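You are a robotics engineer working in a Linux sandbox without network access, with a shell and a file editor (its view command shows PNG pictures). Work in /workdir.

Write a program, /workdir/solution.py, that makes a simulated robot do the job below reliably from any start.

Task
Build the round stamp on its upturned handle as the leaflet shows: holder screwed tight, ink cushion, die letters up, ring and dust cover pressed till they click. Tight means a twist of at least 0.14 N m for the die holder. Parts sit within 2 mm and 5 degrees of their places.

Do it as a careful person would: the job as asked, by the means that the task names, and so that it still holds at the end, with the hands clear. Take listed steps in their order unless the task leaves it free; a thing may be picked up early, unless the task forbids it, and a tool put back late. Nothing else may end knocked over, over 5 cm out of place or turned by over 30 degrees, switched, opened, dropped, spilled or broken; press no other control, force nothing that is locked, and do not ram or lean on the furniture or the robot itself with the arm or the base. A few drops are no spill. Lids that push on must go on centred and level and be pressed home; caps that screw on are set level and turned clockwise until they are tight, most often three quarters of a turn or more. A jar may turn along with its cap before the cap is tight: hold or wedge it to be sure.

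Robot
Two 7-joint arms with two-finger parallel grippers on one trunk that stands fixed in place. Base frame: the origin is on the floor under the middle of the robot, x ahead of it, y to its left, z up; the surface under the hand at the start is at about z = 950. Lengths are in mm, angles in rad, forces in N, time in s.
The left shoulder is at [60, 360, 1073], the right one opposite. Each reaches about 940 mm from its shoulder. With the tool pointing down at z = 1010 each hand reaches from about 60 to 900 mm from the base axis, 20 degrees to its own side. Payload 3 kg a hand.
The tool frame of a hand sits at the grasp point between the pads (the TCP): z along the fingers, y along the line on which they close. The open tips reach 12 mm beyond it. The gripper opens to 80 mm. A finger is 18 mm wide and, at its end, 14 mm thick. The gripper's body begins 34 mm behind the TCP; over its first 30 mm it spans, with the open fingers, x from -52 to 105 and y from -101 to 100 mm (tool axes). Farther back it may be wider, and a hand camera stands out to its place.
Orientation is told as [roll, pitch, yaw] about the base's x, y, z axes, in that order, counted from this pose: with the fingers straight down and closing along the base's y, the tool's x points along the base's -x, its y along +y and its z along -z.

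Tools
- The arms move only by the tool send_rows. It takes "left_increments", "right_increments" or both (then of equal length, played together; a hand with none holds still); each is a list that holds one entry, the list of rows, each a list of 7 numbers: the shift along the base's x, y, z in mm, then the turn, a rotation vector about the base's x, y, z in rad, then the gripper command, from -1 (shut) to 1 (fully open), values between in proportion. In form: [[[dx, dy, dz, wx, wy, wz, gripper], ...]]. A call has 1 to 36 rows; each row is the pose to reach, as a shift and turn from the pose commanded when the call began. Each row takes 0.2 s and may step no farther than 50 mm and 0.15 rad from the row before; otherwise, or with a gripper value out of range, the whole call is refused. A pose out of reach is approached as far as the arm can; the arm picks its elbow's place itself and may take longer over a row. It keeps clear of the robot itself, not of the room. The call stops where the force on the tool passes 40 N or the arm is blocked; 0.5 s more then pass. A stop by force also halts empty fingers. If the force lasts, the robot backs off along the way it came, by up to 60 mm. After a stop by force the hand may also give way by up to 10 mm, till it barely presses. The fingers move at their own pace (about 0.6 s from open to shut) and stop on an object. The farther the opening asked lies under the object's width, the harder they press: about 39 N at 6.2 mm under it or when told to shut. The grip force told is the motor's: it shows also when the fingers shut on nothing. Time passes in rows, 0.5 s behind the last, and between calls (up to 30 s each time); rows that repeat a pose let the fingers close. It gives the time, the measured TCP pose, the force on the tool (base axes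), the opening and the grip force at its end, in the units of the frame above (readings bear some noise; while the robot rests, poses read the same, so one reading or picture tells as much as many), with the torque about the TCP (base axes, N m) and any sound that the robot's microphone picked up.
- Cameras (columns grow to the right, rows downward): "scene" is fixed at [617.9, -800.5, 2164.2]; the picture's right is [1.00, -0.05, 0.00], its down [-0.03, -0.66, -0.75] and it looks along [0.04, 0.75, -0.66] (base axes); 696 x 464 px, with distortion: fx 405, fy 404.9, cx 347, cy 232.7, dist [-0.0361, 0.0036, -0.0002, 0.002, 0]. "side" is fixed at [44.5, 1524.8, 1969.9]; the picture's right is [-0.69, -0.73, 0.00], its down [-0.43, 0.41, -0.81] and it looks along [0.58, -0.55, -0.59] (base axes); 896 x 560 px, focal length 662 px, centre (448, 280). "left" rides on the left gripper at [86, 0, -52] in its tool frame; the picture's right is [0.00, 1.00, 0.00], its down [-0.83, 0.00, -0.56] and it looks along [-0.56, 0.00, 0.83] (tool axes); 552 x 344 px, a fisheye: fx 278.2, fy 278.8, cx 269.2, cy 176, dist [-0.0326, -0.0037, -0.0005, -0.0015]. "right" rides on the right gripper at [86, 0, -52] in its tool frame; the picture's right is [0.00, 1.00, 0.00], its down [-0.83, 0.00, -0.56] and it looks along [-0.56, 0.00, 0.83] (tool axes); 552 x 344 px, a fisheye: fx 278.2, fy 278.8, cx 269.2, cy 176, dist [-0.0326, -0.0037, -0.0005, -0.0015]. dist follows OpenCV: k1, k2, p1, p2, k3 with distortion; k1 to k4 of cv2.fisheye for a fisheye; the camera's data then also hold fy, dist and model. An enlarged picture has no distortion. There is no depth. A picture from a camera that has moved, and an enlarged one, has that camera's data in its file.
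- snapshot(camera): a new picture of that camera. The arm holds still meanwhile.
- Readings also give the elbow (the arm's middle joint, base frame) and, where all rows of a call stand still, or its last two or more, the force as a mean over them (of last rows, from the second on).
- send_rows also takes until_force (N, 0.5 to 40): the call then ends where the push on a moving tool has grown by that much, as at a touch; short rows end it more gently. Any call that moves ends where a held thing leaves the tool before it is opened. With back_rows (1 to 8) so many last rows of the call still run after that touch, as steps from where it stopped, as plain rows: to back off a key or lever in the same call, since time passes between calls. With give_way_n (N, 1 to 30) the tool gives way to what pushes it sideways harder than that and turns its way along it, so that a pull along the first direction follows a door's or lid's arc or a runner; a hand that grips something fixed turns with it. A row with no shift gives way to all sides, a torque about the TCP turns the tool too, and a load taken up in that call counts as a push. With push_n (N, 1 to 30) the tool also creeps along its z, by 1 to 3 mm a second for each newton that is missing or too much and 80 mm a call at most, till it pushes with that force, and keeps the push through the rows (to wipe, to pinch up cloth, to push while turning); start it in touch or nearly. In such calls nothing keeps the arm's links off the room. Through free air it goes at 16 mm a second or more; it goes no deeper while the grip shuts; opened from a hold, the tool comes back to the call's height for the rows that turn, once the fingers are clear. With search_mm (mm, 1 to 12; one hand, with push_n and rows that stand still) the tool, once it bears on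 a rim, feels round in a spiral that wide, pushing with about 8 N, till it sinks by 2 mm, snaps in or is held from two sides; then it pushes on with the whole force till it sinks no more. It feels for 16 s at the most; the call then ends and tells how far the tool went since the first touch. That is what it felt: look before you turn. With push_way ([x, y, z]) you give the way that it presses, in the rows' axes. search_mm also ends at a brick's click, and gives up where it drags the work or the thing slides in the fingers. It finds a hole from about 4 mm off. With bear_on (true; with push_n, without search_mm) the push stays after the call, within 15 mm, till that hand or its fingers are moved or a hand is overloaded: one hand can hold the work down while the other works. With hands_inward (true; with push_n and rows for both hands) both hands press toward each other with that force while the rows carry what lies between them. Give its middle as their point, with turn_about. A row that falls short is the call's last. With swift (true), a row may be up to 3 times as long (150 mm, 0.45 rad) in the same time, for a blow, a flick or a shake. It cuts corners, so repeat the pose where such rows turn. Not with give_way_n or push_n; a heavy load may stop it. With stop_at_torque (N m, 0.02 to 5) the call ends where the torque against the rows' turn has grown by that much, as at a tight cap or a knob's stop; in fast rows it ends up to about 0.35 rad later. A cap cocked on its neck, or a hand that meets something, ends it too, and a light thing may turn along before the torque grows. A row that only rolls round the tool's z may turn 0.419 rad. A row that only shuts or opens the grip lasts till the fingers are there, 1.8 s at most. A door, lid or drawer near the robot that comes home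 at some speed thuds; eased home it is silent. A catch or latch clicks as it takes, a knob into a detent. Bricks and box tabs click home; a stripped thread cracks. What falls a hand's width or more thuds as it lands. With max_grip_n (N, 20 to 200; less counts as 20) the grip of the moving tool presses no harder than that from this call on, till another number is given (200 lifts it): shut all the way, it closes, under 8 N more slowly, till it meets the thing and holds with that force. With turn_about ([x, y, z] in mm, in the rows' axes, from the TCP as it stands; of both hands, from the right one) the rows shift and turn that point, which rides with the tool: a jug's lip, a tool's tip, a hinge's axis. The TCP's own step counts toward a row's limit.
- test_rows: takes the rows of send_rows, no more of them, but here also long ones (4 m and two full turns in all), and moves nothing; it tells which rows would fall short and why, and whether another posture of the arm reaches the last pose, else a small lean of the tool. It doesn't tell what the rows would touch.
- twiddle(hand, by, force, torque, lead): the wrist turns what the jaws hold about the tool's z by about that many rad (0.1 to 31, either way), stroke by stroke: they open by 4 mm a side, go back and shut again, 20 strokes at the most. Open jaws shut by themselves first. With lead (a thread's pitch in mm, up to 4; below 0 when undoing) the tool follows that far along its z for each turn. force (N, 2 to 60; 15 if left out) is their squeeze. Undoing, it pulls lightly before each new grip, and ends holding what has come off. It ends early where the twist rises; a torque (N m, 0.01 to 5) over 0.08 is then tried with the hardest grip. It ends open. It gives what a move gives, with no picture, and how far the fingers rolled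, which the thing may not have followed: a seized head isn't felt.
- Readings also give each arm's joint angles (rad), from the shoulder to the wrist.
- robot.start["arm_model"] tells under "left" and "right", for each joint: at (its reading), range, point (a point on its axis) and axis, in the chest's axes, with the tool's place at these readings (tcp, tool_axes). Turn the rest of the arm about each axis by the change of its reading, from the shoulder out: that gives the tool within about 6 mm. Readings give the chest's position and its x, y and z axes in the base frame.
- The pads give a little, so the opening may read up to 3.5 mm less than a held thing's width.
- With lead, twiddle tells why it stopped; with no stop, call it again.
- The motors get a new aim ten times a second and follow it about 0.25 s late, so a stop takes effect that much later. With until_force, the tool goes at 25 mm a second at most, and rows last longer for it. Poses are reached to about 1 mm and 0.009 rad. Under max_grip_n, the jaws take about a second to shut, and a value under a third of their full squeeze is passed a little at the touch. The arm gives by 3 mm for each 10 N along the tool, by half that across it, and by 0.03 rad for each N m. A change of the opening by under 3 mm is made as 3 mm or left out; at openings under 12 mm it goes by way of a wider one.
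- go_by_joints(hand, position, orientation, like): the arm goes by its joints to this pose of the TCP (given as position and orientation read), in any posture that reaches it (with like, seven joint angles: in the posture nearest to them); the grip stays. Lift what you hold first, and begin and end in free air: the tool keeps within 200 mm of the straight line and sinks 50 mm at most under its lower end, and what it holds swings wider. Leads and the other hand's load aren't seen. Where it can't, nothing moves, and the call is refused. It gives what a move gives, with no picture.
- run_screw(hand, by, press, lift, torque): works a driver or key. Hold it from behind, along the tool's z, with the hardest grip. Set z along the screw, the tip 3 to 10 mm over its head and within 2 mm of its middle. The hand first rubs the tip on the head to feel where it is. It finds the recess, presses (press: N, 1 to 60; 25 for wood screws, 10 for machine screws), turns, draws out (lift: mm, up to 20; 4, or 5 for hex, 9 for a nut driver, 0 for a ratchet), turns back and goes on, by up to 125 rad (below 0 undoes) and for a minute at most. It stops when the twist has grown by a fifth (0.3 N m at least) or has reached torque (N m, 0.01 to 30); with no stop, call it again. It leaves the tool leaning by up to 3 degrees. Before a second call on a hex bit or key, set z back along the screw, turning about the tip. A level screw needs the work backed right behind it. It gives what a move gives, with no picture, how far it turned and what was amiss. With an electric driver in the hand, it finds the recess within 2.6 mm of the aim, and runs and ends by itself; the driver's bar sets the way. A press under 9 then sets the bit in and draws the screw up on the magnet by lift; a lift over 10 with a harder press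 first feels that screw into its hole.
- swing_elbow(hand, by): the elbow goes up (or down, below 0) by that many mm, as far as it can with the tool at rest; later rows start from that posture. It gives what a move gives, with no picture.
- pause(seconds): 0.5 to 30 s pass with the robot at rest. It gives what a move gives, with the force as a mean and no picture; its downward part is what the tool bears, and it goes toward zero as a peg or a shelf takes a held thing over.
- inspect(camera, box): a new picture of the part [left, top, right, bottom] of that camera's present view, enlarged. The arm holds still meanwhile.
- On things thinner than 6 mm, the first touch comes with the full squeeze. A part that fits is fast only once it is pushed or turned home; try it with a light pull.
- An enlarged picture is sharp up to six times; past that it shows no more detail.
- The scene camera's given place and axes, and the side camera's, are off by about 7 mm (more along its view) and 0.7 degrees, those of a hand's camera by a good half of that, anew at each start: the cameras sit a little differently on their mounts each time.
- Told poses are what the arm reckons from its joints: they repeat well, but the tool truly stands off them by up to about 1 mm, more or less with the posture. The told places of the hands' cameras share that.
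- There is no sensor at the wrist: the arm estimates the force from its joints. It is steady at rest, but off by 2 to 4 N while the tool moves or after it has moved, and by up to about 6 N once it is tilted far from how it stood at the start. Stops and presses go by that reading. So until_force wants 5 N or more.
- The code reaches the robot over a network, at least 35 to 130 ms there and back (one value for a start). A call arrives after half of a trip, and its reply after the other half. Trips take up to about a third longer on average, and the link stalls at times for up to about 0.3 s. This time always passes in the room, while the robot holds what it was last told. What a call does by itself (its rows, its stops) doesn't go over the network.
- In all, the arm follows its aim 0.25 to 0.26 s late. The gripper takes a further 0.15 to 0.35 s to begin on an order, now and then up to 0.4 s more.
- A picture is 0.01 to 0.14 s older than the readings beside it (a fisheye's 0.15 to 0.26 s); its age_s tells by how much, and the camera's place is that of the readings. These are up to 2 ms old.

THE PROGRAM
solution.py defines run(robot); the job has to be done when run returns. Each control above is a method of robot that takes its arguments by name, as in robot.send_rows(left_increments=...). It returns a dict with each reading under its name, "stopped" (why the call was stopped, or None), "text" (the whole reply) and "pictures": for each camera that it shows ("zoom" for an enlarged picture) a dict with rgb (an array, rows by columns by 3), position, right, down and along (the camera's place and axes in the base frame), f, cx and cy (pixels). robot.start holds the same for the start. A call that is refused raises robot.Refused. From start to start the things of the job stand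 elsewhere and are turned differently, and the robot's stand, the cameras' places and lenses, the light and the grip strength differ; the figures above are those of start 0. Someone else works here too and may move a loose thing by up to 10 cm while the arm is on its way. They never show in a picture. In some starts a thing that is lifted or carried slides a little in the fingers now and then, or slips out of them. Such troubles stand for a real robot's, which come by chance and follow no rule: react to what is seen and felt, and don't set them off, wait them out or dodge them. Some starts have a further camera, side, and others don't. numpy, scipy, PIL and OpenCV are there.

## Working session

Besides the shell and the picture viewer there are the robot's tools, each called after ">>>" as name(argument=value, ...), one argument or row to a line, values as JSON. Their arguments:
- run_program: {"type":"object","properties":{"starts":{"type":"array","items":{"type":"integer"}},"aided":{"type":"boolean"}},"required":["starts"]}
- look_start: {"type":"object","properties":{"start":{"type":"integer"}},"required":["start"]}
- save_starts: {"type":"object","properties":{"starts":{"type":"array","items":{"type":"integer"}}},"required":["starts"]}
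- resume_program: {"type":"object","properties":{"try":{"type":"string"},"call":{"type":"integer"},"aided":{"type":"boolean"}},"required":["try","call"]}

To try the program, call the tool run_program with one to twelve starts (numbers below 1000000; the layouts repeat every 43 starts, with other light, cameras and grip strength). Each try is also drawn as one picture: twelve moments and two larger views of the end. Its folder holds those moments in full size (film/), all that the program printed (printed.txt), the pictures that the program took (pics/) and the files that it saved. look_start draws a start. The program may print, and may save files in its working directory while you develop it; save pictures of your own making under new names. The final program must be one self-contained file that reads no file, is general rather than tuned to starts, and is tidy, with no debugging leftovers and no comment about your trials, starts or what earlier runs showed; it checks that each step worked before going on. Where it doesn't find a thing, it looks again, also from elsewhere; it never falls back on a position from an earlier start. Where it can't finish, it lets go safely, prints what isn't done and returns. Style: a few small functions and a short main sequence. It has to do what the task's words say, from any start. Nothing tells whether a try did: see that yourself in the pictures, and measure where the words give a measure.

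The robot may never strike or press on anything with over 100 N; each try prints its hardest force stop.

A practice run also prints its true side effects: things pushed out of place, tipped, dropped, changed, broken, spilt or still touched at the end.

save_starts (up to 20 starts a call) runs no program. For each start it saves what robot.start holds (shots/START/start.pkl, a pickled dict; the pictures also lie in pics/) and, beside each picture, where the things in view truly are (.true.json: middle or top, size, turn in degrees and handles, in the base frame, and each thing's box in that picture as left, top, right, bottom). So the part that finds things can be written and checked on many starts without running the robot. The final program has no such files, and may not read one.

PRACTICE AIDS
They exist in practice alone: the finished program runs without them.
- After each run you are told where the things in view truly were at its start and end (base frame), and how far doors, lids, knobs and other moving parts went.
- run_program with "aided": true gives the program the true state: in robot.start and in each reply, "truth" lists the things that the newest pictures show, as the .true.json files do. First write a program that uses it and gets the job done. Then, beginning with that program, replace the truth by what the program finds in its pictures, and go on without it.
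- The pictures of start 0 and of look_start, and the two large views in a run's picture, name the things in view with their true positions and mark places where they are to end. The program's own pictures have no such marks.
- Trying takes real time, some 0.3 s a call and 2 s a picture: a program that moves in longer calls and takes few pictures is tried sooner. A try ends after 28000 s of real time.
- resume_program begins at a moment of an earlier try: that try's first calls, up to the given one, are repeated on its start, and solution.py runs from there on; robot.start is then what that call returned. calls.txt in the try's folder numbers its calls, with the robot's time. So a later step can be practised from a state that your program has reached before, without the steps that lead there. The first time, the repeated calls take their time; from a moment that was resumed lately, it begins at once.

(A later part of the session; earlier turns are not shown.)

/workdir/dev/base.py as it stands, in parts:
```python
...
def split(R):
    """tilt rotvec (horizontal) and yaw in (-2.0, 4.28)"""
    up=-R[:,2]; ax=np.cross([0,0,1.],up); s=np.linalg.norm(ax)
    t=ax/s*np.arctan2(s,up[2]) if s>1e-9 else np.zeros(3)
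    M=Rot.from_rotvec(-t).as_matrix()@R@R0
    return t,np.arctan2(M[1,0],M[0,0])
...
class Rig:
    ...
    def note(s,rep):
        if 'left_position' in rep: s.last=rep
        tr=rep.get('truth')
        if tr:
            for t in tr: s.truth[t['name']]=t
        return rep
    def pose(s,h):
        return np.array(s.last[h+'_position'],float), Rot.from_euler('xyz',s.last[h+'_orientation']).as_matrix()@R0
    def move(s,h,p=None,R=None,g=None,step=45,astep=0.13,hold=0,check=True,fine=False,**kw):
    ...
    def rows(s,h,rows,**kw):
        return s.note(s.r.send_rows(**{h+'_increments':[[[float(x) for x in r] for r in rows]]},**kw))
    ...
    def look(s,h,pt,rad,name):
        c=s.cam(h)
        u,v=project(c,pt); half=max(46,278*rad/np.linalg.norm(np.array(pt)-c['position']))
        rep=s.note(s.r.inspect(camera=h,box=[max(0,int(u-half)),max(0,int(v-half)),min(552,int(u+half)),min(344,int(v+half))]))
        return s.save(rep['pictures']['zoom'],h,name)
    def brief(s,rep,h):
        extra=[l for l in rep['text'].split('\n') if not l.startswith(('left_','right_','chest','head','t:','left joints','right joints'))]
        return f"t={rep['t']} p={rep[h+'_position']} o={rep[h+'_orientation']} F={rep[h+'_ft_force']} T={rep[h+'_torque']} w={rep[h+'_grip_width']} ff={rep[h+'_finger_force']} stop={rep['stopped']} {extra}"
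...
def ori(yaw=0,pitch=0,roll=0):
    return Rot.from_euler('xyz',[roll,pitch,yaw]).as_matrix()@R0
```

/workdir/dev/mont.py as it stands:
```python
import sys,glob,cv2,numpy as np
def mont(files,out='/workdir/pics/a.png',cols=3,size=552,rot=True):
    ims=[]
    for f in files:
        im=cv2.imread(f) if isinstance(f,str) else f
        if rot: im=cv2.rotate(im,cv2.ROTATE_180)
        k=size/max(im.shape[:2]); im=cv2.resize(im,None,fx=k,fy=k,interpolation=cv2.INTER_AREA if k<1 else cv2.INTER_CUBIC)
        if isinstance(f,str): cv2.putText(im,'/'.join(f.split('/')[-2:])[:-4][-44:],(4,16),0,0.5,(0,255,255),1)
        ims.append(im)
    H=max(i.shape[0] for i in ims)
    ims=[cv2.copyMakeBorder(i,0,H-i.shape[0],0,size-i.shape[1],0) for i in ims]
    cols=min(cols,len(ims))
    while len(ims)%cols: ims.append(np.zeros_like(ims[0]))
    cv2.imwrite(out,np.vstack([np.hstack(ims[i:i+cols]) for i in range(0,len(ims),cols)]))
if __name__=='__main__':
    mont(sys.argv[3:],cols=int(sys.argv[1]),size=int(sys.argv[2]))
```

View /workdir/pics/a.png

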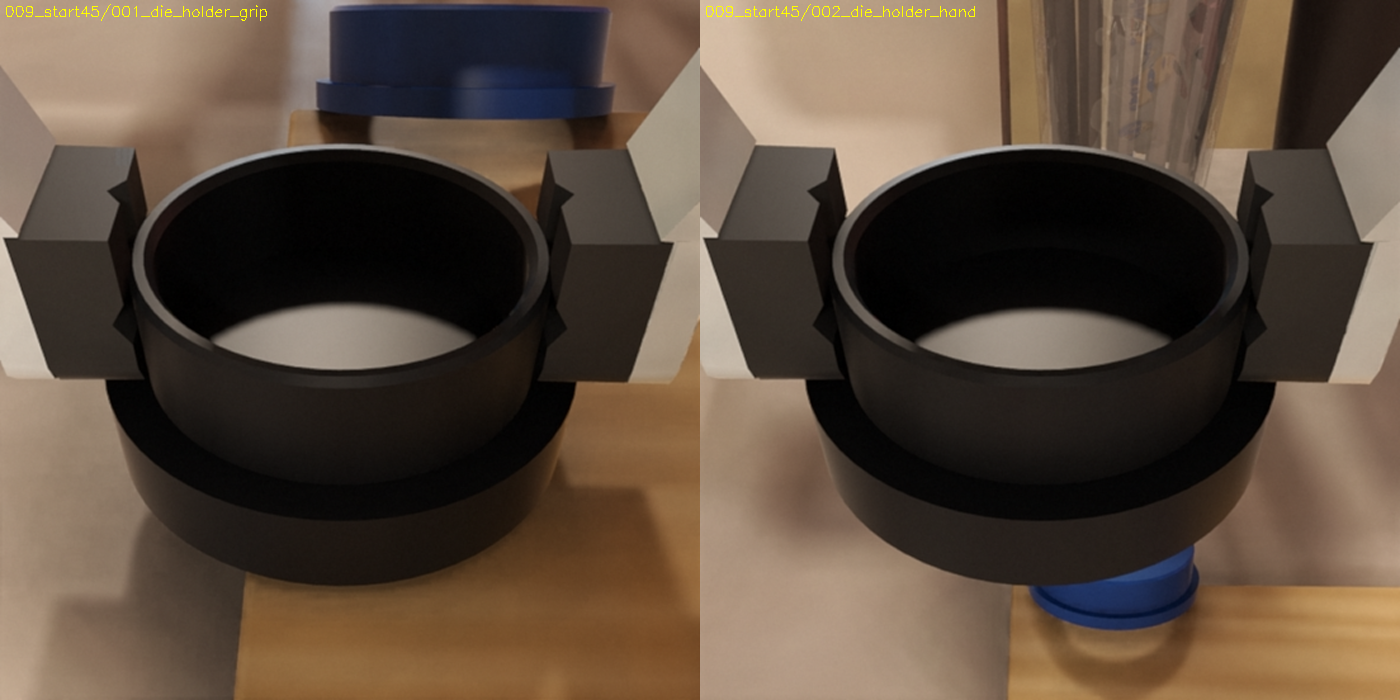

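>>> run_program(
  starts=[37],
  aided=true,
)

```text
start 37: the program ran to its end; ended at 138 s after 89 calls; force stops 1, the hardest at 40 N; side effects: none; picture: runs/010_start37/film.png
truly, at the start (base frame, mm): stamp handle middle [589.0, 132.0, 982.0], turned -75.0 degrees; ink cushion middle [585.0, -83.0, 973.0], turned -91.0 degrees; rubber die middle [584.0, -163.0, 974.0], turned -91.0 degrees; die holder middle [583.0, 17.0, 971.0], turned 80.0 degrees; retaining ring middle [665.0, -11.0, 966.0], turned -142.0 degrees; dust cover middle [692.0, -133.0, 968.0], turned 26.0 degrees; round stamp leaflet middle [670.0, 393.0, 1083.0], turned -93.0 degrees; invoice book middle [478.0, 200.0, 954.0], turned -90.0 degrees; copia fiel stamp middle [458.0, -100.0, 980.0], turned -90.0 degrees; ink pad middle [470.0, -230.0, 957.0], turned -90.0 degrees; pagado stamp middle [458.0, 0.0, 980.0], turned -90.0 degrees; red jar lid middle [915.0, 184.0, 1124.0], turned -90.0 degrees; order book middle [478.0, 400.0, 954.0], turned -90.0 degrees; highlighter middle [887.0, 174.0, 1051.0], turned 19.0 degrees; stamp parts board middle [625.0, -84.0, 960.0], turned -91.0 degrees; highlighter middle [895.0, 206.0, 1038.0], turned -48.0 degrees
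truly, at the end (base frame, mm): stamp handle middle [331.0, -98.0, 982.0], turned 14.0 degrees; ink cushion middle [585.0, -83.0, 973.0], turned -91.0 degrees; rubber die middle [583.0, -163.0, 974.0], turned -91.0 degrees; die holder middle [583.0, 18.0, 971.0], turned 80.0 degrees; retaining ring middle [665.0, -11.0, 966.0], turned -142.0 degrees; dust cover middle [692.0, -132.0, 968.0], turned 26.0 degrees; copia fiel stamp middle [458.0, -100.0, 980.0], turned -90.0 degrees; pagado stamp middle [458.0, 0.0, 980.0], turned -90.0 degrees; ink pad middle [470.0, -230.0, 957.0], turned -90.0 degrees; invoice book middle [478.0, 200.0, 954.0], turned -90.0 degrees; stamp parts board middle [625.0, -84.0, 960.0], turned -91.0 degrees; order book middle [478.0, 400.0, 954.0], turned -90.0 degrees; round stamp leaflet middle [670.0, 393.0, 1083.0], turned -93.0 degrees
truly, parts that move: tape dispenser roll turns from 0 (shut) to 360 (open) degrees: 0 at the start, 0 to 0 on the way, 0 at the end
die holder t=15.3 p=[583.8, 17.9, 983.7] o=[-0.001, 0.0, -0.003] F=[2.5, -0.3, 0.8] T=[0.08, 0.34, -0.08] w=52.2 ff=36.1 stop=None []
  lift t=17.5 p=[582.5, 17.1, 1023.5] o=[-0.001, 0.002, -0.003] F=[0.6, -2.7, 1.8] T=[0.17, 0.28, -0.14] w=52.2 ff=35.7 stop=None []
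  up t=25.8 p=[400.4, -0.1, 1242.8] o=[-0.002, -0.002, 1.574] F=[1.1, -2.9, 1.8] T=[0.15, 0.28, 0.0] w=52.2 ff=35.8 stop=None []
ink cushion t=43.3 p=[585.1, -84.4, 985.0] o=[0.002, 0.0, -0.004] F=[1.5, 1.6, 0.2] T=[-0.27, 0.34, -0.03] w=36.3 ff=36.0 stop=None []
  lift t=45.5 p=[585.1, -83.3, 1024.7] o=[-0.003, 0.005, -0.004] F=[1.8, -0.3, 1.6] T=[-0.1, 0.28, 0.0] w=36.3 ff=36.7 stop=None []
  up t=53.9 p=[399.5, -0.5, 1242.3] o=[0.002, 0.0, 1.572] F=[-0.6, -1.0, 0.9] T=[0.05, -0.06, 0.01] w=36.3 ff=35.2 stop=None []
rubber die t=68.1 p=[584.4, -163.1, 984.5] o=[-0.002, -0.004, -0.002] F=[2.2, -0.2, 2.6] T=[-0.15, 0.29, -0.01] w=34.8 ff=34.6 stop=None []
  lift t=70.2 p=[583.9, -163.1, 1024.2] o=[-0.002, -0.004, -0.002] F=[0.7, -0.7, 2.6] T=[-0.12, 0.27, -0.17] w=34.8 ff=35.2 stop=None []
  up t=78.4 p=[399.9, -0.8, 1240.5] o=[-0.002, 0.0, 1.569] F=[1.4, -0.8, 1.6] T=[0.02, 0.34, 0.02] w=34.8 ff=34.6 stop=None []
dust cover t=94.3 p=[691.5, -133.5, 978.0] o=[0.005, 0.003, 1.201] F=[1.7, -3.3, 1.5] T=[0.18, 0.3, -0.04] w=53.0 ff=35.8 stop=None []
  lift t=96.6 p=[692.0, -132.7, 1017.6] o=[0.005, 0.003, 1.201] F=[0.7, -1.5, 0.5] T=[0.0, 0.21, -0.02] w=53.0 ff=36.4 stop=None []
  up t=103.2 p=[400.2, -0.1, 1239.6] o=[0.002, 0.0, 1.566] F=[0.7, -0.2, 2.6] T=[-0.06, 0.2, -0.07] w=53.0 ff=35.5 stop=None []
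stamp handle t=119.8 p=[588.9, 132.8, 1013.8] o=[0.002, 0.005, 0.0] F=[1.7, -0.7, 1.3] T=[-0.09, 0.28, 0.0] w=27.6 ff=35.9 stop=None ['stops so far: 1, the hardest at 40 N']
  lift t=122.0 p=[589.3, 132.1, 1054.2] o=[0.002, 0.005, 0.0] F=[0.9, 0.6, -1.4] T=[-0.19, 0.21, -0.05] w=27.6 ff=35.9 stop=None ['stops so far: 1, the hardest at 40 N']
  up t=130.1 p=[400.8, 0.4, 1261.9] o=[-0.005, 0.002, 1.562] F=[2.0, -2.8, 0.5] T=[0.18, 0.39, 0.12] w=27.6 ff=36.2 stop=None ['stops so far: 1, the hardest at 40 N']
```

```bash
cd /workdir; python3 dev/mont.py 4 480 runs/010_start37/0*_side.png runs/010_start37/0*_under.png runs/010_start37/0*_end.png; cp pics/a.png pics/b.png;  python3 dev/mont.py 5 390 runs/010_start37/0*_grip.png runs/010_start37/0*_hand.png
```

```text
(no output)
```

View /workdir/pics/b.png

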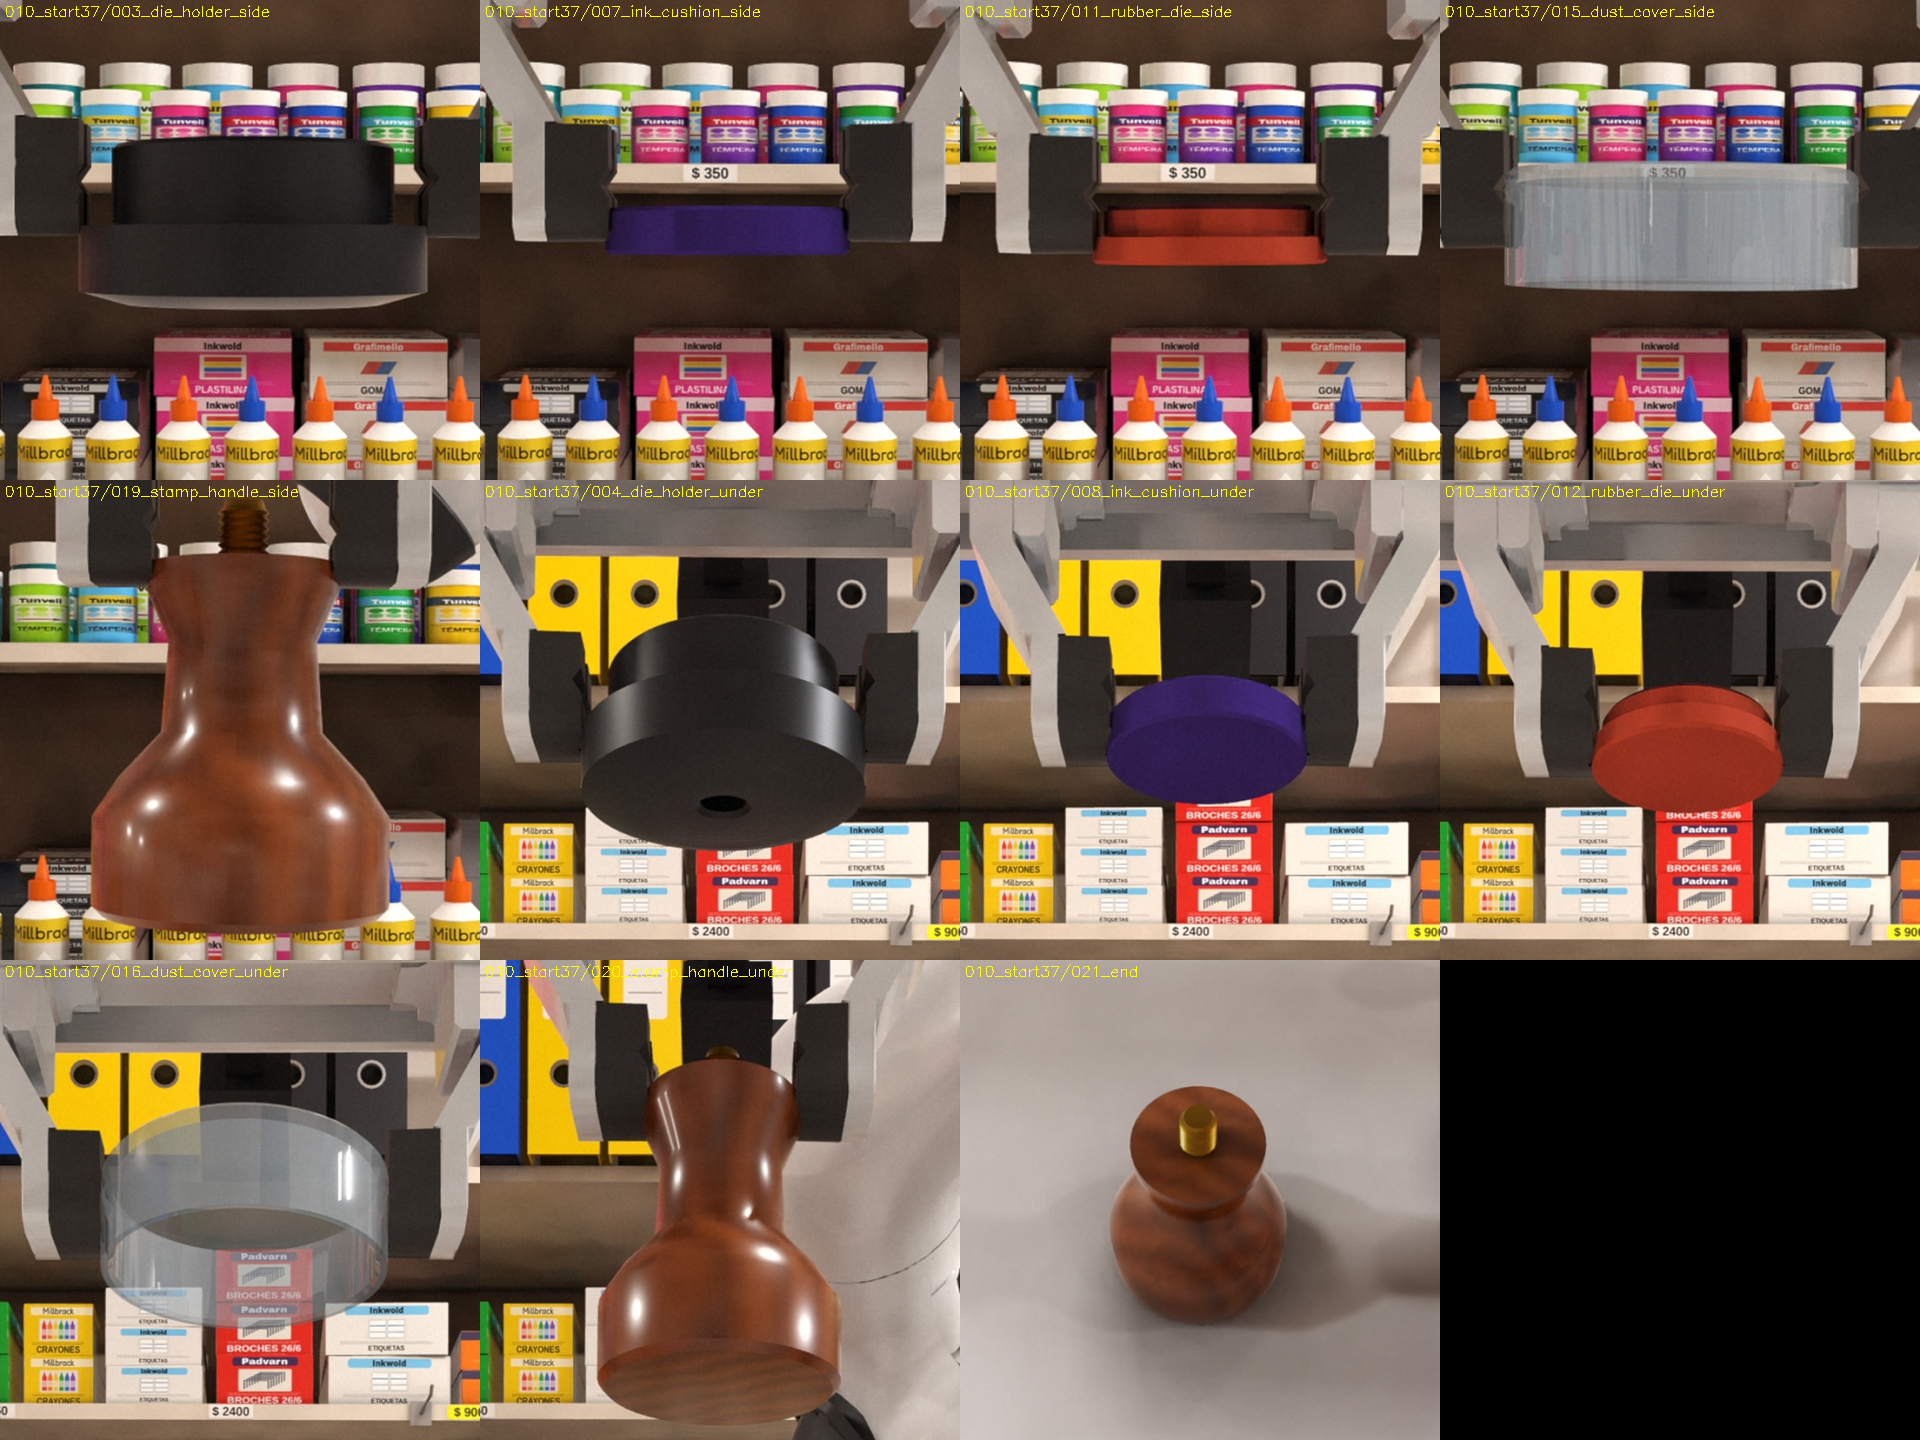

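View /workdir/pics/a.png

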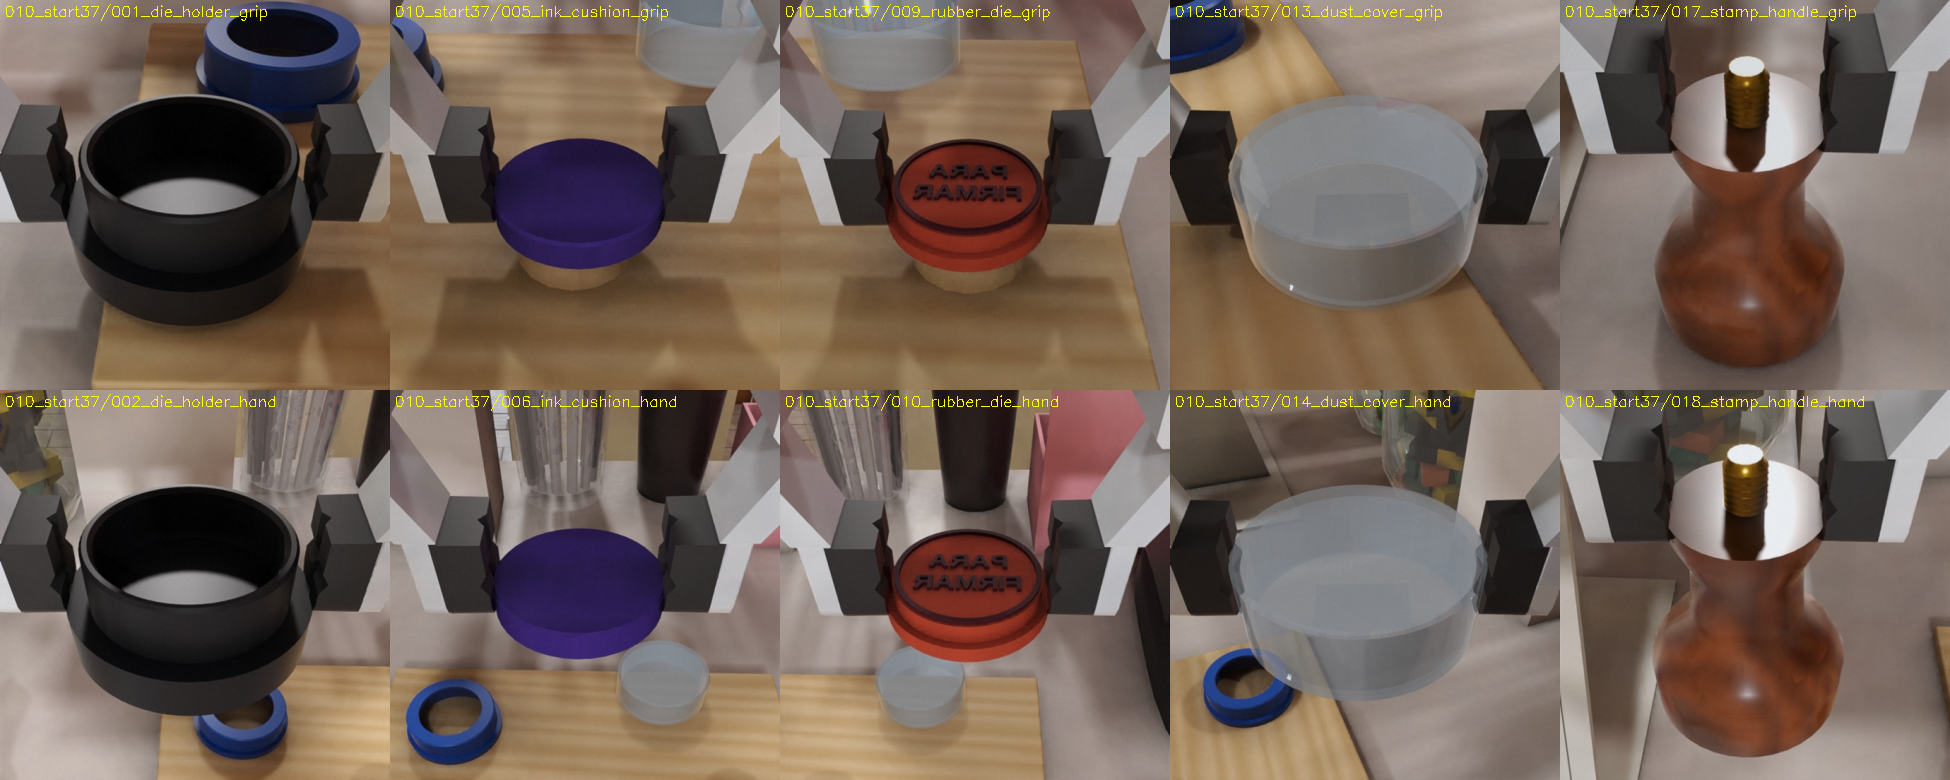

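```bash
cd /workdir; cat > solution.py <<'E'
import sys; sys.path.insert(0,'/workdir/dev')
from base import *
def run(robot):
    g=Rig(robot); h='right'
    T={k:np.array(v['centre']) for k,v in g.truth.items()}
    g.move('left',[300,330,1200],ori())
    S=np.array([330,-60,0.])
    def at(p,z): return np.array([p[0],p[1],z])
    def tr(tag,rep):
        g.look(h,at(S,1005),50,tag)
        print(tag,g.brief(rep,h),[(g.truth[n]['centre'],g.truth[n]['yaw'],g.truth[n]['tilt']) for n in('stamp handle','die holder')])
    g.move(h,at(T['stamp handle'],1100),ori())
    g.move(h,at(T['stamp handle'],1010),g=0.2,step=25,fine=True)
    g.move(h,g=-1,hold=4); g.move(h,at(T['stamp handle'],1100),step=20)
    g.move(h,at(S,1100)); g.move(h,at(S,1010.3),step=20,fine=True); g.move(h,g=0.2,hold=3)
    g.move(h,at(S,1011),ori(np.pi/2),fine=True); g.move(h,g=-1,hold=4); g.move(h,g=0.2,hold=3)
    g.move(h,at(S,1011),ori(0),fine=True); g.move(h,g=-1,hold=4); g.move(h,g=0.2,hold=3)
    g.move(h,at(S,1100))
    P=T['die holder']
    g.move(h,at(P,1100),g=0.6); g.move(h,at(P,987),step=25,fine=True); print(g.brief(g.move(h,g=-1,hold=4),h))
    g.move(h,at(P,1080),step=20); Q=S+[0,-130,0]; g.move(h,at(Q,1080)); g.move(h,at(Q,978.3),step=20,fine=True); g.move(h,g=0.6,hold=3)
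    g.move(h,at(Q,978),ori(np.pi/2),fine=True); g.move(h,g=-1,hold=4); g.move(h,g=0.6,hold=3)
    g.move(h,at(Q,978),ori(0),fine=True); g.move(h,g=-1,hold=4)
    g.move(h,at(Q,1050),step=20)
    g.move('left',[330,130,1045],ori(-np.pi/2,-0.7))
    rep=g.move(h,at(S,1046),fine=True)
    g.look('left',at(S,1010),45,'side')
    tr('hover',rep)
    rep=g.move(h,at(S,1030),step=1.5,until_force=6)
    g.look('left',at(S,1010),45,'side')
    tr('touch',rep)
E
```

```text
(no output)
```

>>> run_program(
  starts=[37],
  aided=true,
)

```text
start 37: the program ran to its end; ended at 77 s after 44 calls; force stops 0; side effects: rs holder is still touched; picture: runs/011_start37/film.png
truly, at the start (base frame, mm): stamp handle middle [589.0, 132.0, 982.0], turned -75.0 degrees; ink cushion middle [585.0, -83.0, 973.0], turned -91.0 degrees; rubber die middle [584.0, -163.0, 974.0], turned -91.0 degrees; die holder middle [583.0, 17.0, 971.0], turned 80.0 degrees; retaining ring middle [665.0, -11.0, 966.0], turned -142.0 degrees; dust cover middle [692.0, -133.0, 968.0], turned 26.0 degrees; round stamp leaflet middle [670.0, 393.0, 1083.0], turned -93.0 degrees; invoice book middle [478.0, 200.0, 954.0], turned -90.0 degrees; copia fiel stamp middle [458.0, -100.0, 980.0], turned -90.0 degrees; ink pad middle [470.0, -230.0, 957.0], turned -90.0 degrees; pagado stamp middle [458.0, 0.0, 980.0], turned -90.0 degrees; red jar lid middle [915.0, 184.0, 1124.0], turned -90.0 degrees; order book middle [478.0, 400.0, 954.0], turned -90.0 degrees; highlighter middle [887.0, 174.0, 1051.0], turned 19.0 degrees; stamp parts board middle [625.0, -84.0, 960.0], turned -91.0 degrees; highlighter middle [895.0, 206.0, 1038.0], turned -48.0 degrees
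truly, at the end (base frame, mm): stamp handle middle [330.0, -60.0, 982.0], turned -75.0 degrees; ink cushion middle [585.0, -83.0, 973.0], turned -91.0 degrees; rubber die middle [584.0, -163.0, 974.0], turned -91.0 degrees; die holder middle [330.0, -60.0, 1021.0], turned 79.0 degrees; retaining ring middle [665.0, -11.0, 966.0], turned -142.0 degrees; dust cover middle [692.0, -133.0, 968.0], turned 26.0 degrees; copia fiel stamp middle [458.0, -100.0, 980.0], turned -90.0 degrees; pagado stamp middle [458.0, 0.0, 980.0], turned -90.0 degrees; invoice book middle [478.0, 200.0, 954.0], turned -90.0 degrees; ink pad middle [470.0, -230.0, 957.0], turned -90.0 degrees; stamp parts board middle [625.0, -84.0, 960.0], turned -91.0 degrees; order book middle [478.0, 400.0, 954.0], turned -90.0 degrees; round stamp leaflet middle [670.0, 393.0, 1083.0], turned -93.0 degrees
t=42.2 p=[582.6, 16.8, 987.2] o=[-0.002, 0.0, 0.004] F=[-0.7, -1.0, 1.5] T=[0.11, -0.01, -0.01] w=42.6 ff=35.7 stop=None []
hover t=73.9 p=[330.8, -59.9, 1046.7] o=[0.002, -0.003, 0.005] F=[0.4, -2.8, 1.5] T=[0.08, 0.13, -0.05] w=42.6 ff=36.3 stop=None [] [([330.0, -61.0, 982.0], -75.0, 0), ([331.0, -60.0, 1030.0], 79.0, 0)]
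touch t=76.7 p=[330.6, -60.1, 1037.5] o=[0.002, -0.003, 0.005] F=[0.4, -2.0, 0.9] T=[0.06, 0.11, 0.03] w=42.6 ff=35.8 stop=stopped in row 10 (right hand): the force on the tool changed by as much as was asked; the commanded pose now lies on the row's line, as far along as the tool got ["stopped in row 10 (right hand): the force on the tool changed by as much as was asked; the commanded pose now lies on the row's line, as far along as the tool got"] [([330.0, -60.0, 982.0], -75.0, 0), ([330.0, -60.0, 1021.0], 79.0, 0)]
```

```bash
cd /workdir; d=$(ls -d runs/* | tail -1); tail -5 $d/calls.txt; python3 dev/mont.py 4 480 $d/0*.png
```

```text
40 73.9 s inspect
41 74.0 s inspect
42 76.7 s send_rows
43 76.7 s inspect
44 76.8 s inspect
```

View /workdir/pics/a.png

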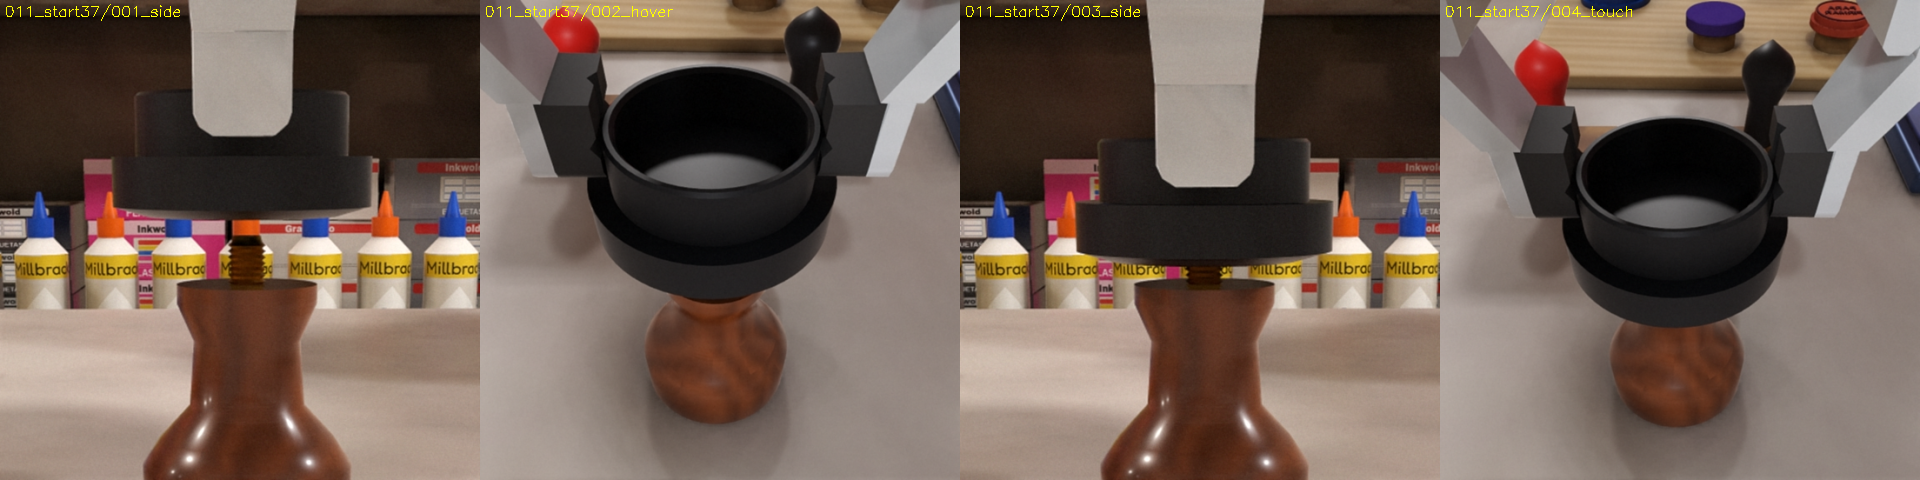

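```bash
cd /workdir; cat > solution.py <<'E'
import sys; sys.path.insert(0,'/workdir/dev')
from base import *
def run(robot):
    g=Rig(robot); h='right'
    g.note(robot.pause(seconds=0.5)); g.g={'left':1,'right':-1}
    S=np.array([330.3,-60.3,0.])
    def at(p,z): return np.array([p[0],p[1],z])
    def tr(tag,rep):
        g.look('left',at(S,1010),45,tag)
        print(tag,g.brief(rep,h),[(g.truth[n]['centre'],g.truth[n]['yaw'],g.truth[n]['tilt']) for n in('stamp handle','die holder')])
    for k in range(7):
        y=split(g.pose(h)[1])[1]; n=int(round((y+1.0)/0.1))
        rep=g.rows(h,[[0,0,0,0,0,-0.1*(i+1),-1] for i in range(n)],push_n=8,stop_at_torque=0.25)
        tr('turn',rep)
        if rep['stopped']: break
        z=g.pose(h)[0][2]
        g.move(h,g=0.45,hold=3); g.move(h,at(S,z),ori(1.4),fine=True); rep=g.move(h,g=-1,hold=4)
        print('   regrip',g.brief(rep,h))
E
```

```text
(no output)
```

>>> resume_program(
  try="runs/011_start37",
  call=44,
  aided=true,
)

```text
start 37: the program ran to its end; ended at 188 s after 43 calls; force stops 0; side effects: rs holder is still touched; picture: runs/012_start37/film.png
truly, at the start (base frame, mm): stamp handle middle [589.0, 132.0, 982.0], turned -75.0 degrees; ink cushion middle [585.0, -83.0, 973.0], turned -91.0 degrees; rubber die middle [584.0, -163.0, 974.0], turned -91.0 degrees; die holder middle [583.0, 17.0, 971.0], turned 80.0 degrees; retaining ring middle [665.0, -11.0, 966.0], turned -142.0 degrees; dust cover middle [692.0, -133.0, 968.0], turned 26.0 degrees; round stamp leaflet middle [670.0, 393.0, 1083.0], turned -93.0 degrees; invoice book middle [478.0, 200.0, 954.0], turned -90.0 degrees; copia fiel stamp middle [458.0, -100.0, 980.0], turned -90.0 degrees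; ink pad middle [470.0, -230.0, 957.0], turned -90.0 degrees; pagado stamp middle [458.0, 0.0, 980.0], turned -90.0 degrees; red jar lid middle [915.0, 184.0, 1124.0], turned -90.0 degrees; order book middle [478.0, 400.0, 954.0], turned -90.0 degrees; highlighter middle [887.0, 174.0, 1051.0], turned 19.0 degrees; stamp parts board middle [625.0, -84.0, 960.0], turned -91.0 degrees; highlighter middle [895.0, 206.0, 1038.0], turned -48.0 degrees
truly, at the end (base frame, mm): stamp handle middle [330.0, -61.0, 982.0], turned 120.0 degrees; ink cushion middle [585.0, -83.0, 973.0], turned -91.0 degrees; rubber die middle [584.0, -163.0, 974.0], turned -91.0 degrees; die holder middle [330.0, -61.0, 1019.0], turned -81.0 degrees; retaining ring middle [665.0, -11.0, 966.0], turned -142.0 degrees; dust cover middle [692.0, -133.0, 968.0], turned 26.0 degrees; copia fiel stamp middle [458.0, -100.0, 980.0], turned -90.0 degrees; pagado stamp middle [458.0, 0.0, 980.0], turned -90.0 degrees; invoice book middle [478.0, 200.0, 954.0], turned -90.0 degrees; ink pad middle [470.0, -230.0, 957.0], turned -90.0 degrees; stamp parts board middle [625.0, -84.0, 960.0], turned -91.0 degrees; order book middle [478.0, 400.0, 954.0], turned -90.0 degrees; round stamp leaflet middle [670.0, 393.0, 1083.0], turned -93.0 degrees
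turn t=80.5 p=[331.1, -60.8, 1037.2] o=[0.003, -0.004, -0.997] F=[1.0, -1.9, 6.3] T=[0.08, 0.25, -0.04] w=42.6 ff=36.4 stop=None [] [([331.0, -61.0, 982.0], -89.0, 0), ([331.0, -61.0, 1021.0], 22.0, 0)]
   regrip t=90.1 p=[330.1, -60.3, 1036.6] o=[-0.004, -0.002, 1.398] F=[1.6, -0.8, 1.8] T=[0.0, 0.38, 0.03] w=42.6 ff=35.7 stop=None []
turn t=95.5 p=[331.0, -59.8, 1036.1] o=[0.0, -0.004, -1.002] F=[-0.2, -1.5, 6.5] T=[-0.17, 0.17, 0.05] w=42.6 ff=36.0 stop=None [] [([330.0, -60.0, 982.0], -113.0, 0), ([330.0, -60.0, 1021.0], -115.0, 0)]
   regrip t=104.8 p=[331.0, -60.4, 1035.8] o=[0.0, -0.002, 1.398] F=[0.1, -2.1, 0.5] T=[-0.02, 0.21, 0.08] w=42.8 ff=36.1 stop=None []
turn t=110.2 p=[330.8, -60.2, 1035.2] o=[0.003, -0.002, -1.005] F=[0.7, -0.4, 6.4] T=[-0.11, 0.25, 0.09] w=42.8 ff=35.7 stop=None [] [([331.0, -61.0, 982.0], -145.0, 0), ([331.0, -61.0, 1020.0], 107.0, 0)]
   regrip t=119.6 p=[330.2, -60.7, 1035.3] o=[0.003, -0.003, 1.4] F=[1.6, 0.1, 1.7] T=[-0.19, 0.24, -0.02] w=42.9 ff=36.2 stop=None []
turn t=125.8 p=[330.7, -59.7, 1035.0] o=[0.007, -0.002, -0.996] F=[4.4, -1.1, 8.2] T=[0.0, 0.4, 0.02] w=42.9 ff=35.9 stop=None [] [([330.0, -60.0, 982.0], -166.0, 0), ([330.0, -60.0, 1020.0], -30.0, 0)]
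   regrip t=135.4 p=[329.5, -60.2, 1035.3] o=[0.005, -0.004, 1.389] F=[2.8, -1.0, 1.2] T=[0.02, 0.48, -0.02] w=42.9 ff=35.9 stop=None []
turn t=141.9 p=[330.5, -58.7, 1034.9] o=[0.009, 0.0, -1.005] F=[1.6, 1.2, 7.1] T=[-0.06, 0.1, 0.02] w=42.9 ff=35.7 stop=None [] [([331.0, -60.0, 982.0], 178.0, 0), ([331.0, -60.0, 1020.0], -167.0, 0)]
   regrip t=151.7 p=[330.0, -60.1, 1035.4] o=[-0.005, 0.0, 1.396] F=[0.7, -1.9, 1.4] T=[0.12, 0.17, -0.12] w=42.9 ff=36.4 stop=None []
turn t=160.7 p=[330.1, -59.7, 1035.1] o=[0.005, 0.0, -0.994] F=[2.4, 0.7, 9.1] T=[-0.16, 0.27, 0.04] w=42.9 ff=35.3 stop=None [] [([330.0, -60.0, 982.0], 151.0, 0), ([330.0, -60.0, 1019.0], 56.0, 0)]
   regrip t=170.3 p=[330.4, -60.6, 1035.0] o=[0.002, -0.004, 1.403] F=[0.4, -1.3, 1.2] T=[0.08, 0.13, -0.07] w=42.9 ff=36.1 stop=None []
turn t=178.5 p=[330.9, -60.7, 1034.7] o=[0.005, -0.002, -1.0] F=[1.8, -2.4, 7.0] T=[-0.1, 0.35, 0.1] w=42.9 ff=36.1 stop=None [] [([331.0, -61.0, 982.0], 121.0, 0), ([331.0, -61.0, 1019.0], -81.0, 0)]
   regrip t=188.1 p=[330.5, -59.8, 1033.9] o=[-0.002, 0.0, 1.393] F=[2.7, -1.0, 1.4] T=[0.09, 0.33, -0.07] w=42.9 ff=36.0 stop=None []
```

```bash
cd /workdir; cat > solution.py <<'E'
import sys; sys.path.insert(0,'/workdir/dev')
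from base import *
def run(robot):
    g=Rig(robot); h='right'
    g.note(robot.pause(seconds=0.5)); g.g={'left':1,'right':-1}
    S=np.array([330.3,-60.3,0.])
    def at(p,z): return np.array([p[0],p[1],z])
    def tr(tag,rep):
        g.look('left',at(S,1010),45,tag)
        a,b=[g.truth[n] for n in('stamp handle','die holder')]
        print(tag,g.brief(rep,h)[:150],rep['stopped'],a['centre'],a['yaw'],b['centre'],b['yaw'],'rel',(b['yaw']-a['yaw'])%360)
    def tz(): return [g.note(robot.pause(seconds=s))[h+'_torque'][2] for s in (0.5,0.5,3,3)]
    print(robot.pause(seconds=2)['text'])
    for k,push in enumerate([15,15,15,15,25,30]):
        print('  free',tz())
        rep=g.rows(h,[[0,0,0,0,0,0,-1]]*8,push_n=push)
        print('  pushed',g.brief(rep,h),tz())
        y=split(g.pose(h)[1])[1]; n=int(round((y+1.0)/0.1))
        rep=g.rows(h,[[0,0,0,0,0,-0.1*(i+1),-1] for i in range(n)],push_n=push)
        tr(f'turn{push}',rep); print('  loaded',tz(),g.last[h+'_ft_force'])
        z=g.pose(h)[0][2]
        g.move(h,g=0.45,hold=3,check=False); g.move(h,at(S,z),ori(1.4),fine=True); rep=g.move(h,g=-1,hold=4)
E
```

```text
(no output)
```

>>> resume_program(
  try="runs/012_start37",
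  call=87,
  aided=true,
)

```text
start 37: the program crashed; ended at 414 s after 95 calls; force stops 0; side effects: none; picture: runs/013_start37/film.png
truly, at the start (base frame, mm): stamp handle middle [589.0, 132.0, 982.0], turned -75.0 degrees; ink cushion middle [585.0, -83.0, 973.0], turned -91.0 degrees; rubber die middle [584.0, -163.0, 974.0], turned -91.0 degrees; die holder middle [583.0, 17.0, 971.0], turned 80.0 degrees; retaining ring middle [665.0, -11.0, 966.0], turned -142.0 degrees; dust cover middle [692.0, -133.0, 968.0], turned 26.0 degrees; round stamp leaflet middle [670.0, 393.0, 1083.0], turned -93.0 degrees; invoice book middle [478.0, 200.0, 954.0], turned -90.0 degrees; copia fiel stamp middle [458.0, -100.0, 980.0], turned -90.0 degrees; ink pad middle [470.0, -230.0, 957.0], turned -90.0 degrees; pagado stamp middle [458.0, 0.0, 980.0], turned -90.0 degrees; red jar lid middle [915.0, 184.0, 1124.0], turned -90.0 degrees; order book middle [478.0, 400.0, 954.0], turned -90.0 degrees; highlighter middle [887.0, 174.0, 1051.0], turned 19.0 degrees; stamp parts board middle [625.0, -84.0, 960.0], turned -91.0 degrees; highlighter middle [895.0, 206.0, 1038.0], turned -48.0 degrees
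truly, at the end (base frame, mm): stamp handle middle [329.0, -61.0, 982.0], turned 111.0 degrees; ink cushion middle [585.0, -83.0, 973.0], turned -91.0 degrees; rubber die middle [584.0, -163.0, 974.0], turned -91.0 degrees; die holder middle [329.0, -61.0, 1017.0], turned -41.0 degrees; retaining ring middle [665.0, -11.0, 966.0], turned -142.0 degrees; dust cover middle [692.0, -133.0, 968.0], turned 26.0 degrees; copia fiel stamp middle [458.0, -100.0, 980.0], turned -90.0 degrees; pagado stamp middle [458.0, 0.0, 980.0], turned -90.0 degrees; invoice book middle [478.0, 200.0, 954.0], turned -90.0 degrees; ink pad middle [470.0, -230.0, 957.0], turned -90.0 degrees; stamp parts board middle [625.0, -84.0, 960.0], turned -91.0 degrees; order book middle [478.0, 400.0, 954.0], turned -90.0 degrees; round stamp leaflet middle [670.0, 393.0, 1083.0], turned -93.0 degrees
 [0.04, 0.04, 0.04, 0.03] [2.5, -1.8, 13.6]
  free [0.0, 0.0, -0.01, -0.01]
  pushed t=338.8 p=[330.3, -60.3, 1031.2] o=[0.0, -0.005, 1.396] F=[1.4, -4.2, 15.7] T=[0.04, 0.48, -0.04] w=42.6 ff=36.7 stop=None [] [-0.05, -0.05, -0.06, -0.07]
turn15 t=353.5 p=[331.1, -58.6, 1030.8] o=[0.005, 0.0, -1.004] F=[1.5, 0.1, 16.9] T=[0.01, 0.19, 0.08] w=42.6 ff=36.1 stop=None [] None [332.0, -60.0, 982.0] 107.0 [332.0, -60.0, 1017.0] 92.0 rel 345.0
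  loaded [0.06, 0.05, 0.06, 0.05] [1.1, 0.3, 16.5]
  free [-0.1, -0.09, -0.09, -0.08]
  pushed t=383.6 p=[330.0, -59.6, 1031.0] o=[-0.003, -0.007, 1.4] F=[-0.7, -5.1, 24.8] T=[-0.14, 0.62, -0.06] w=42.6 ff=36.0 stop=None [] [-0.06, -0.06, -0.07, -0.07]
turn25 t=398.2 p=[330.9, -57.7, 1030.0] o=[0.005, 0.002, -1.002] F=[-0.5, 0.0, 26.0] T=[-0.06, 0.16, 0.1] w=42.6 ff=36.1 stop=None [] None [331.0, -58.0, 982.0] 107.0 [331.0, -58.0, 1016.0] -45.0 rel 208.0
  loaded [0.1, 0.1, 0.1, 0.1] [0.2, -0.9, 25.9]
Traceback (most recent call last):
  File "solution.py", line 22, in run
    g.move(h,g=0.45,hold=3,check=False); g.move(h,at(S,z),ori(1.4),fine=True); rep=g.move(h,g=-1,hold=4)
                                         ~~~~~~^^^^^^^^^^^^^^^^^^^^^^^^^^^^^^
  File "/workdir/dev/base.py", line 37, in move
    if np.linalg.norm(q-p)>8 or Rot.from_matrix(Q@R.T).magnitude()>0.06: raise RuntimeError('short '+rep['text'])
                                                                         ^^^^^^^^^^^^^^^^^^^^^^^^^^^^^^^^^^^^^^^^
RuntimeError: short t: 414.2
left_position: [328.9, 130.4, 1045.2]
left_orientation: [0.006, -0.698, -1.572]
left_ft_force: [-0.7, 1.1, -1.0]
left_torque: [0.05, -0.31, -0.1]
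left_grip_width: 80.0
left_finger_force: 0.1
left_joint angles: [1.005, -0.864, -0.536, 2.985, 0.337, 0.569, -1.269]
left_elbow: [-8.0, 546.0, 1331.9]
right_position: [329.5, -62.5, 1018.9]
right_orientation: [-0.01, 0.003, 1.401]
right_ft_force: [0.8, 0.9, 4.0]
right_torque: [-0.26, 0.2, 0.0]
right_grip_width: 57.6
right_finger_force: 0.0
right_joint angles: [0.632, -0.389, 0.206, 2.615, 0.086, 0.908, -0.632]
right_elbow: [14.1, -373.1, 1396.0]
right joints allow a turn about the tool's z of: [3.491, -3.84]
chest position: [0.1, 0.2, 1073.0]
chest axes: [[1.0, 0.0, -0.0001], [0.0, 1.0, -0.0001], [0.0001, 0.0001, 1.0]]
```

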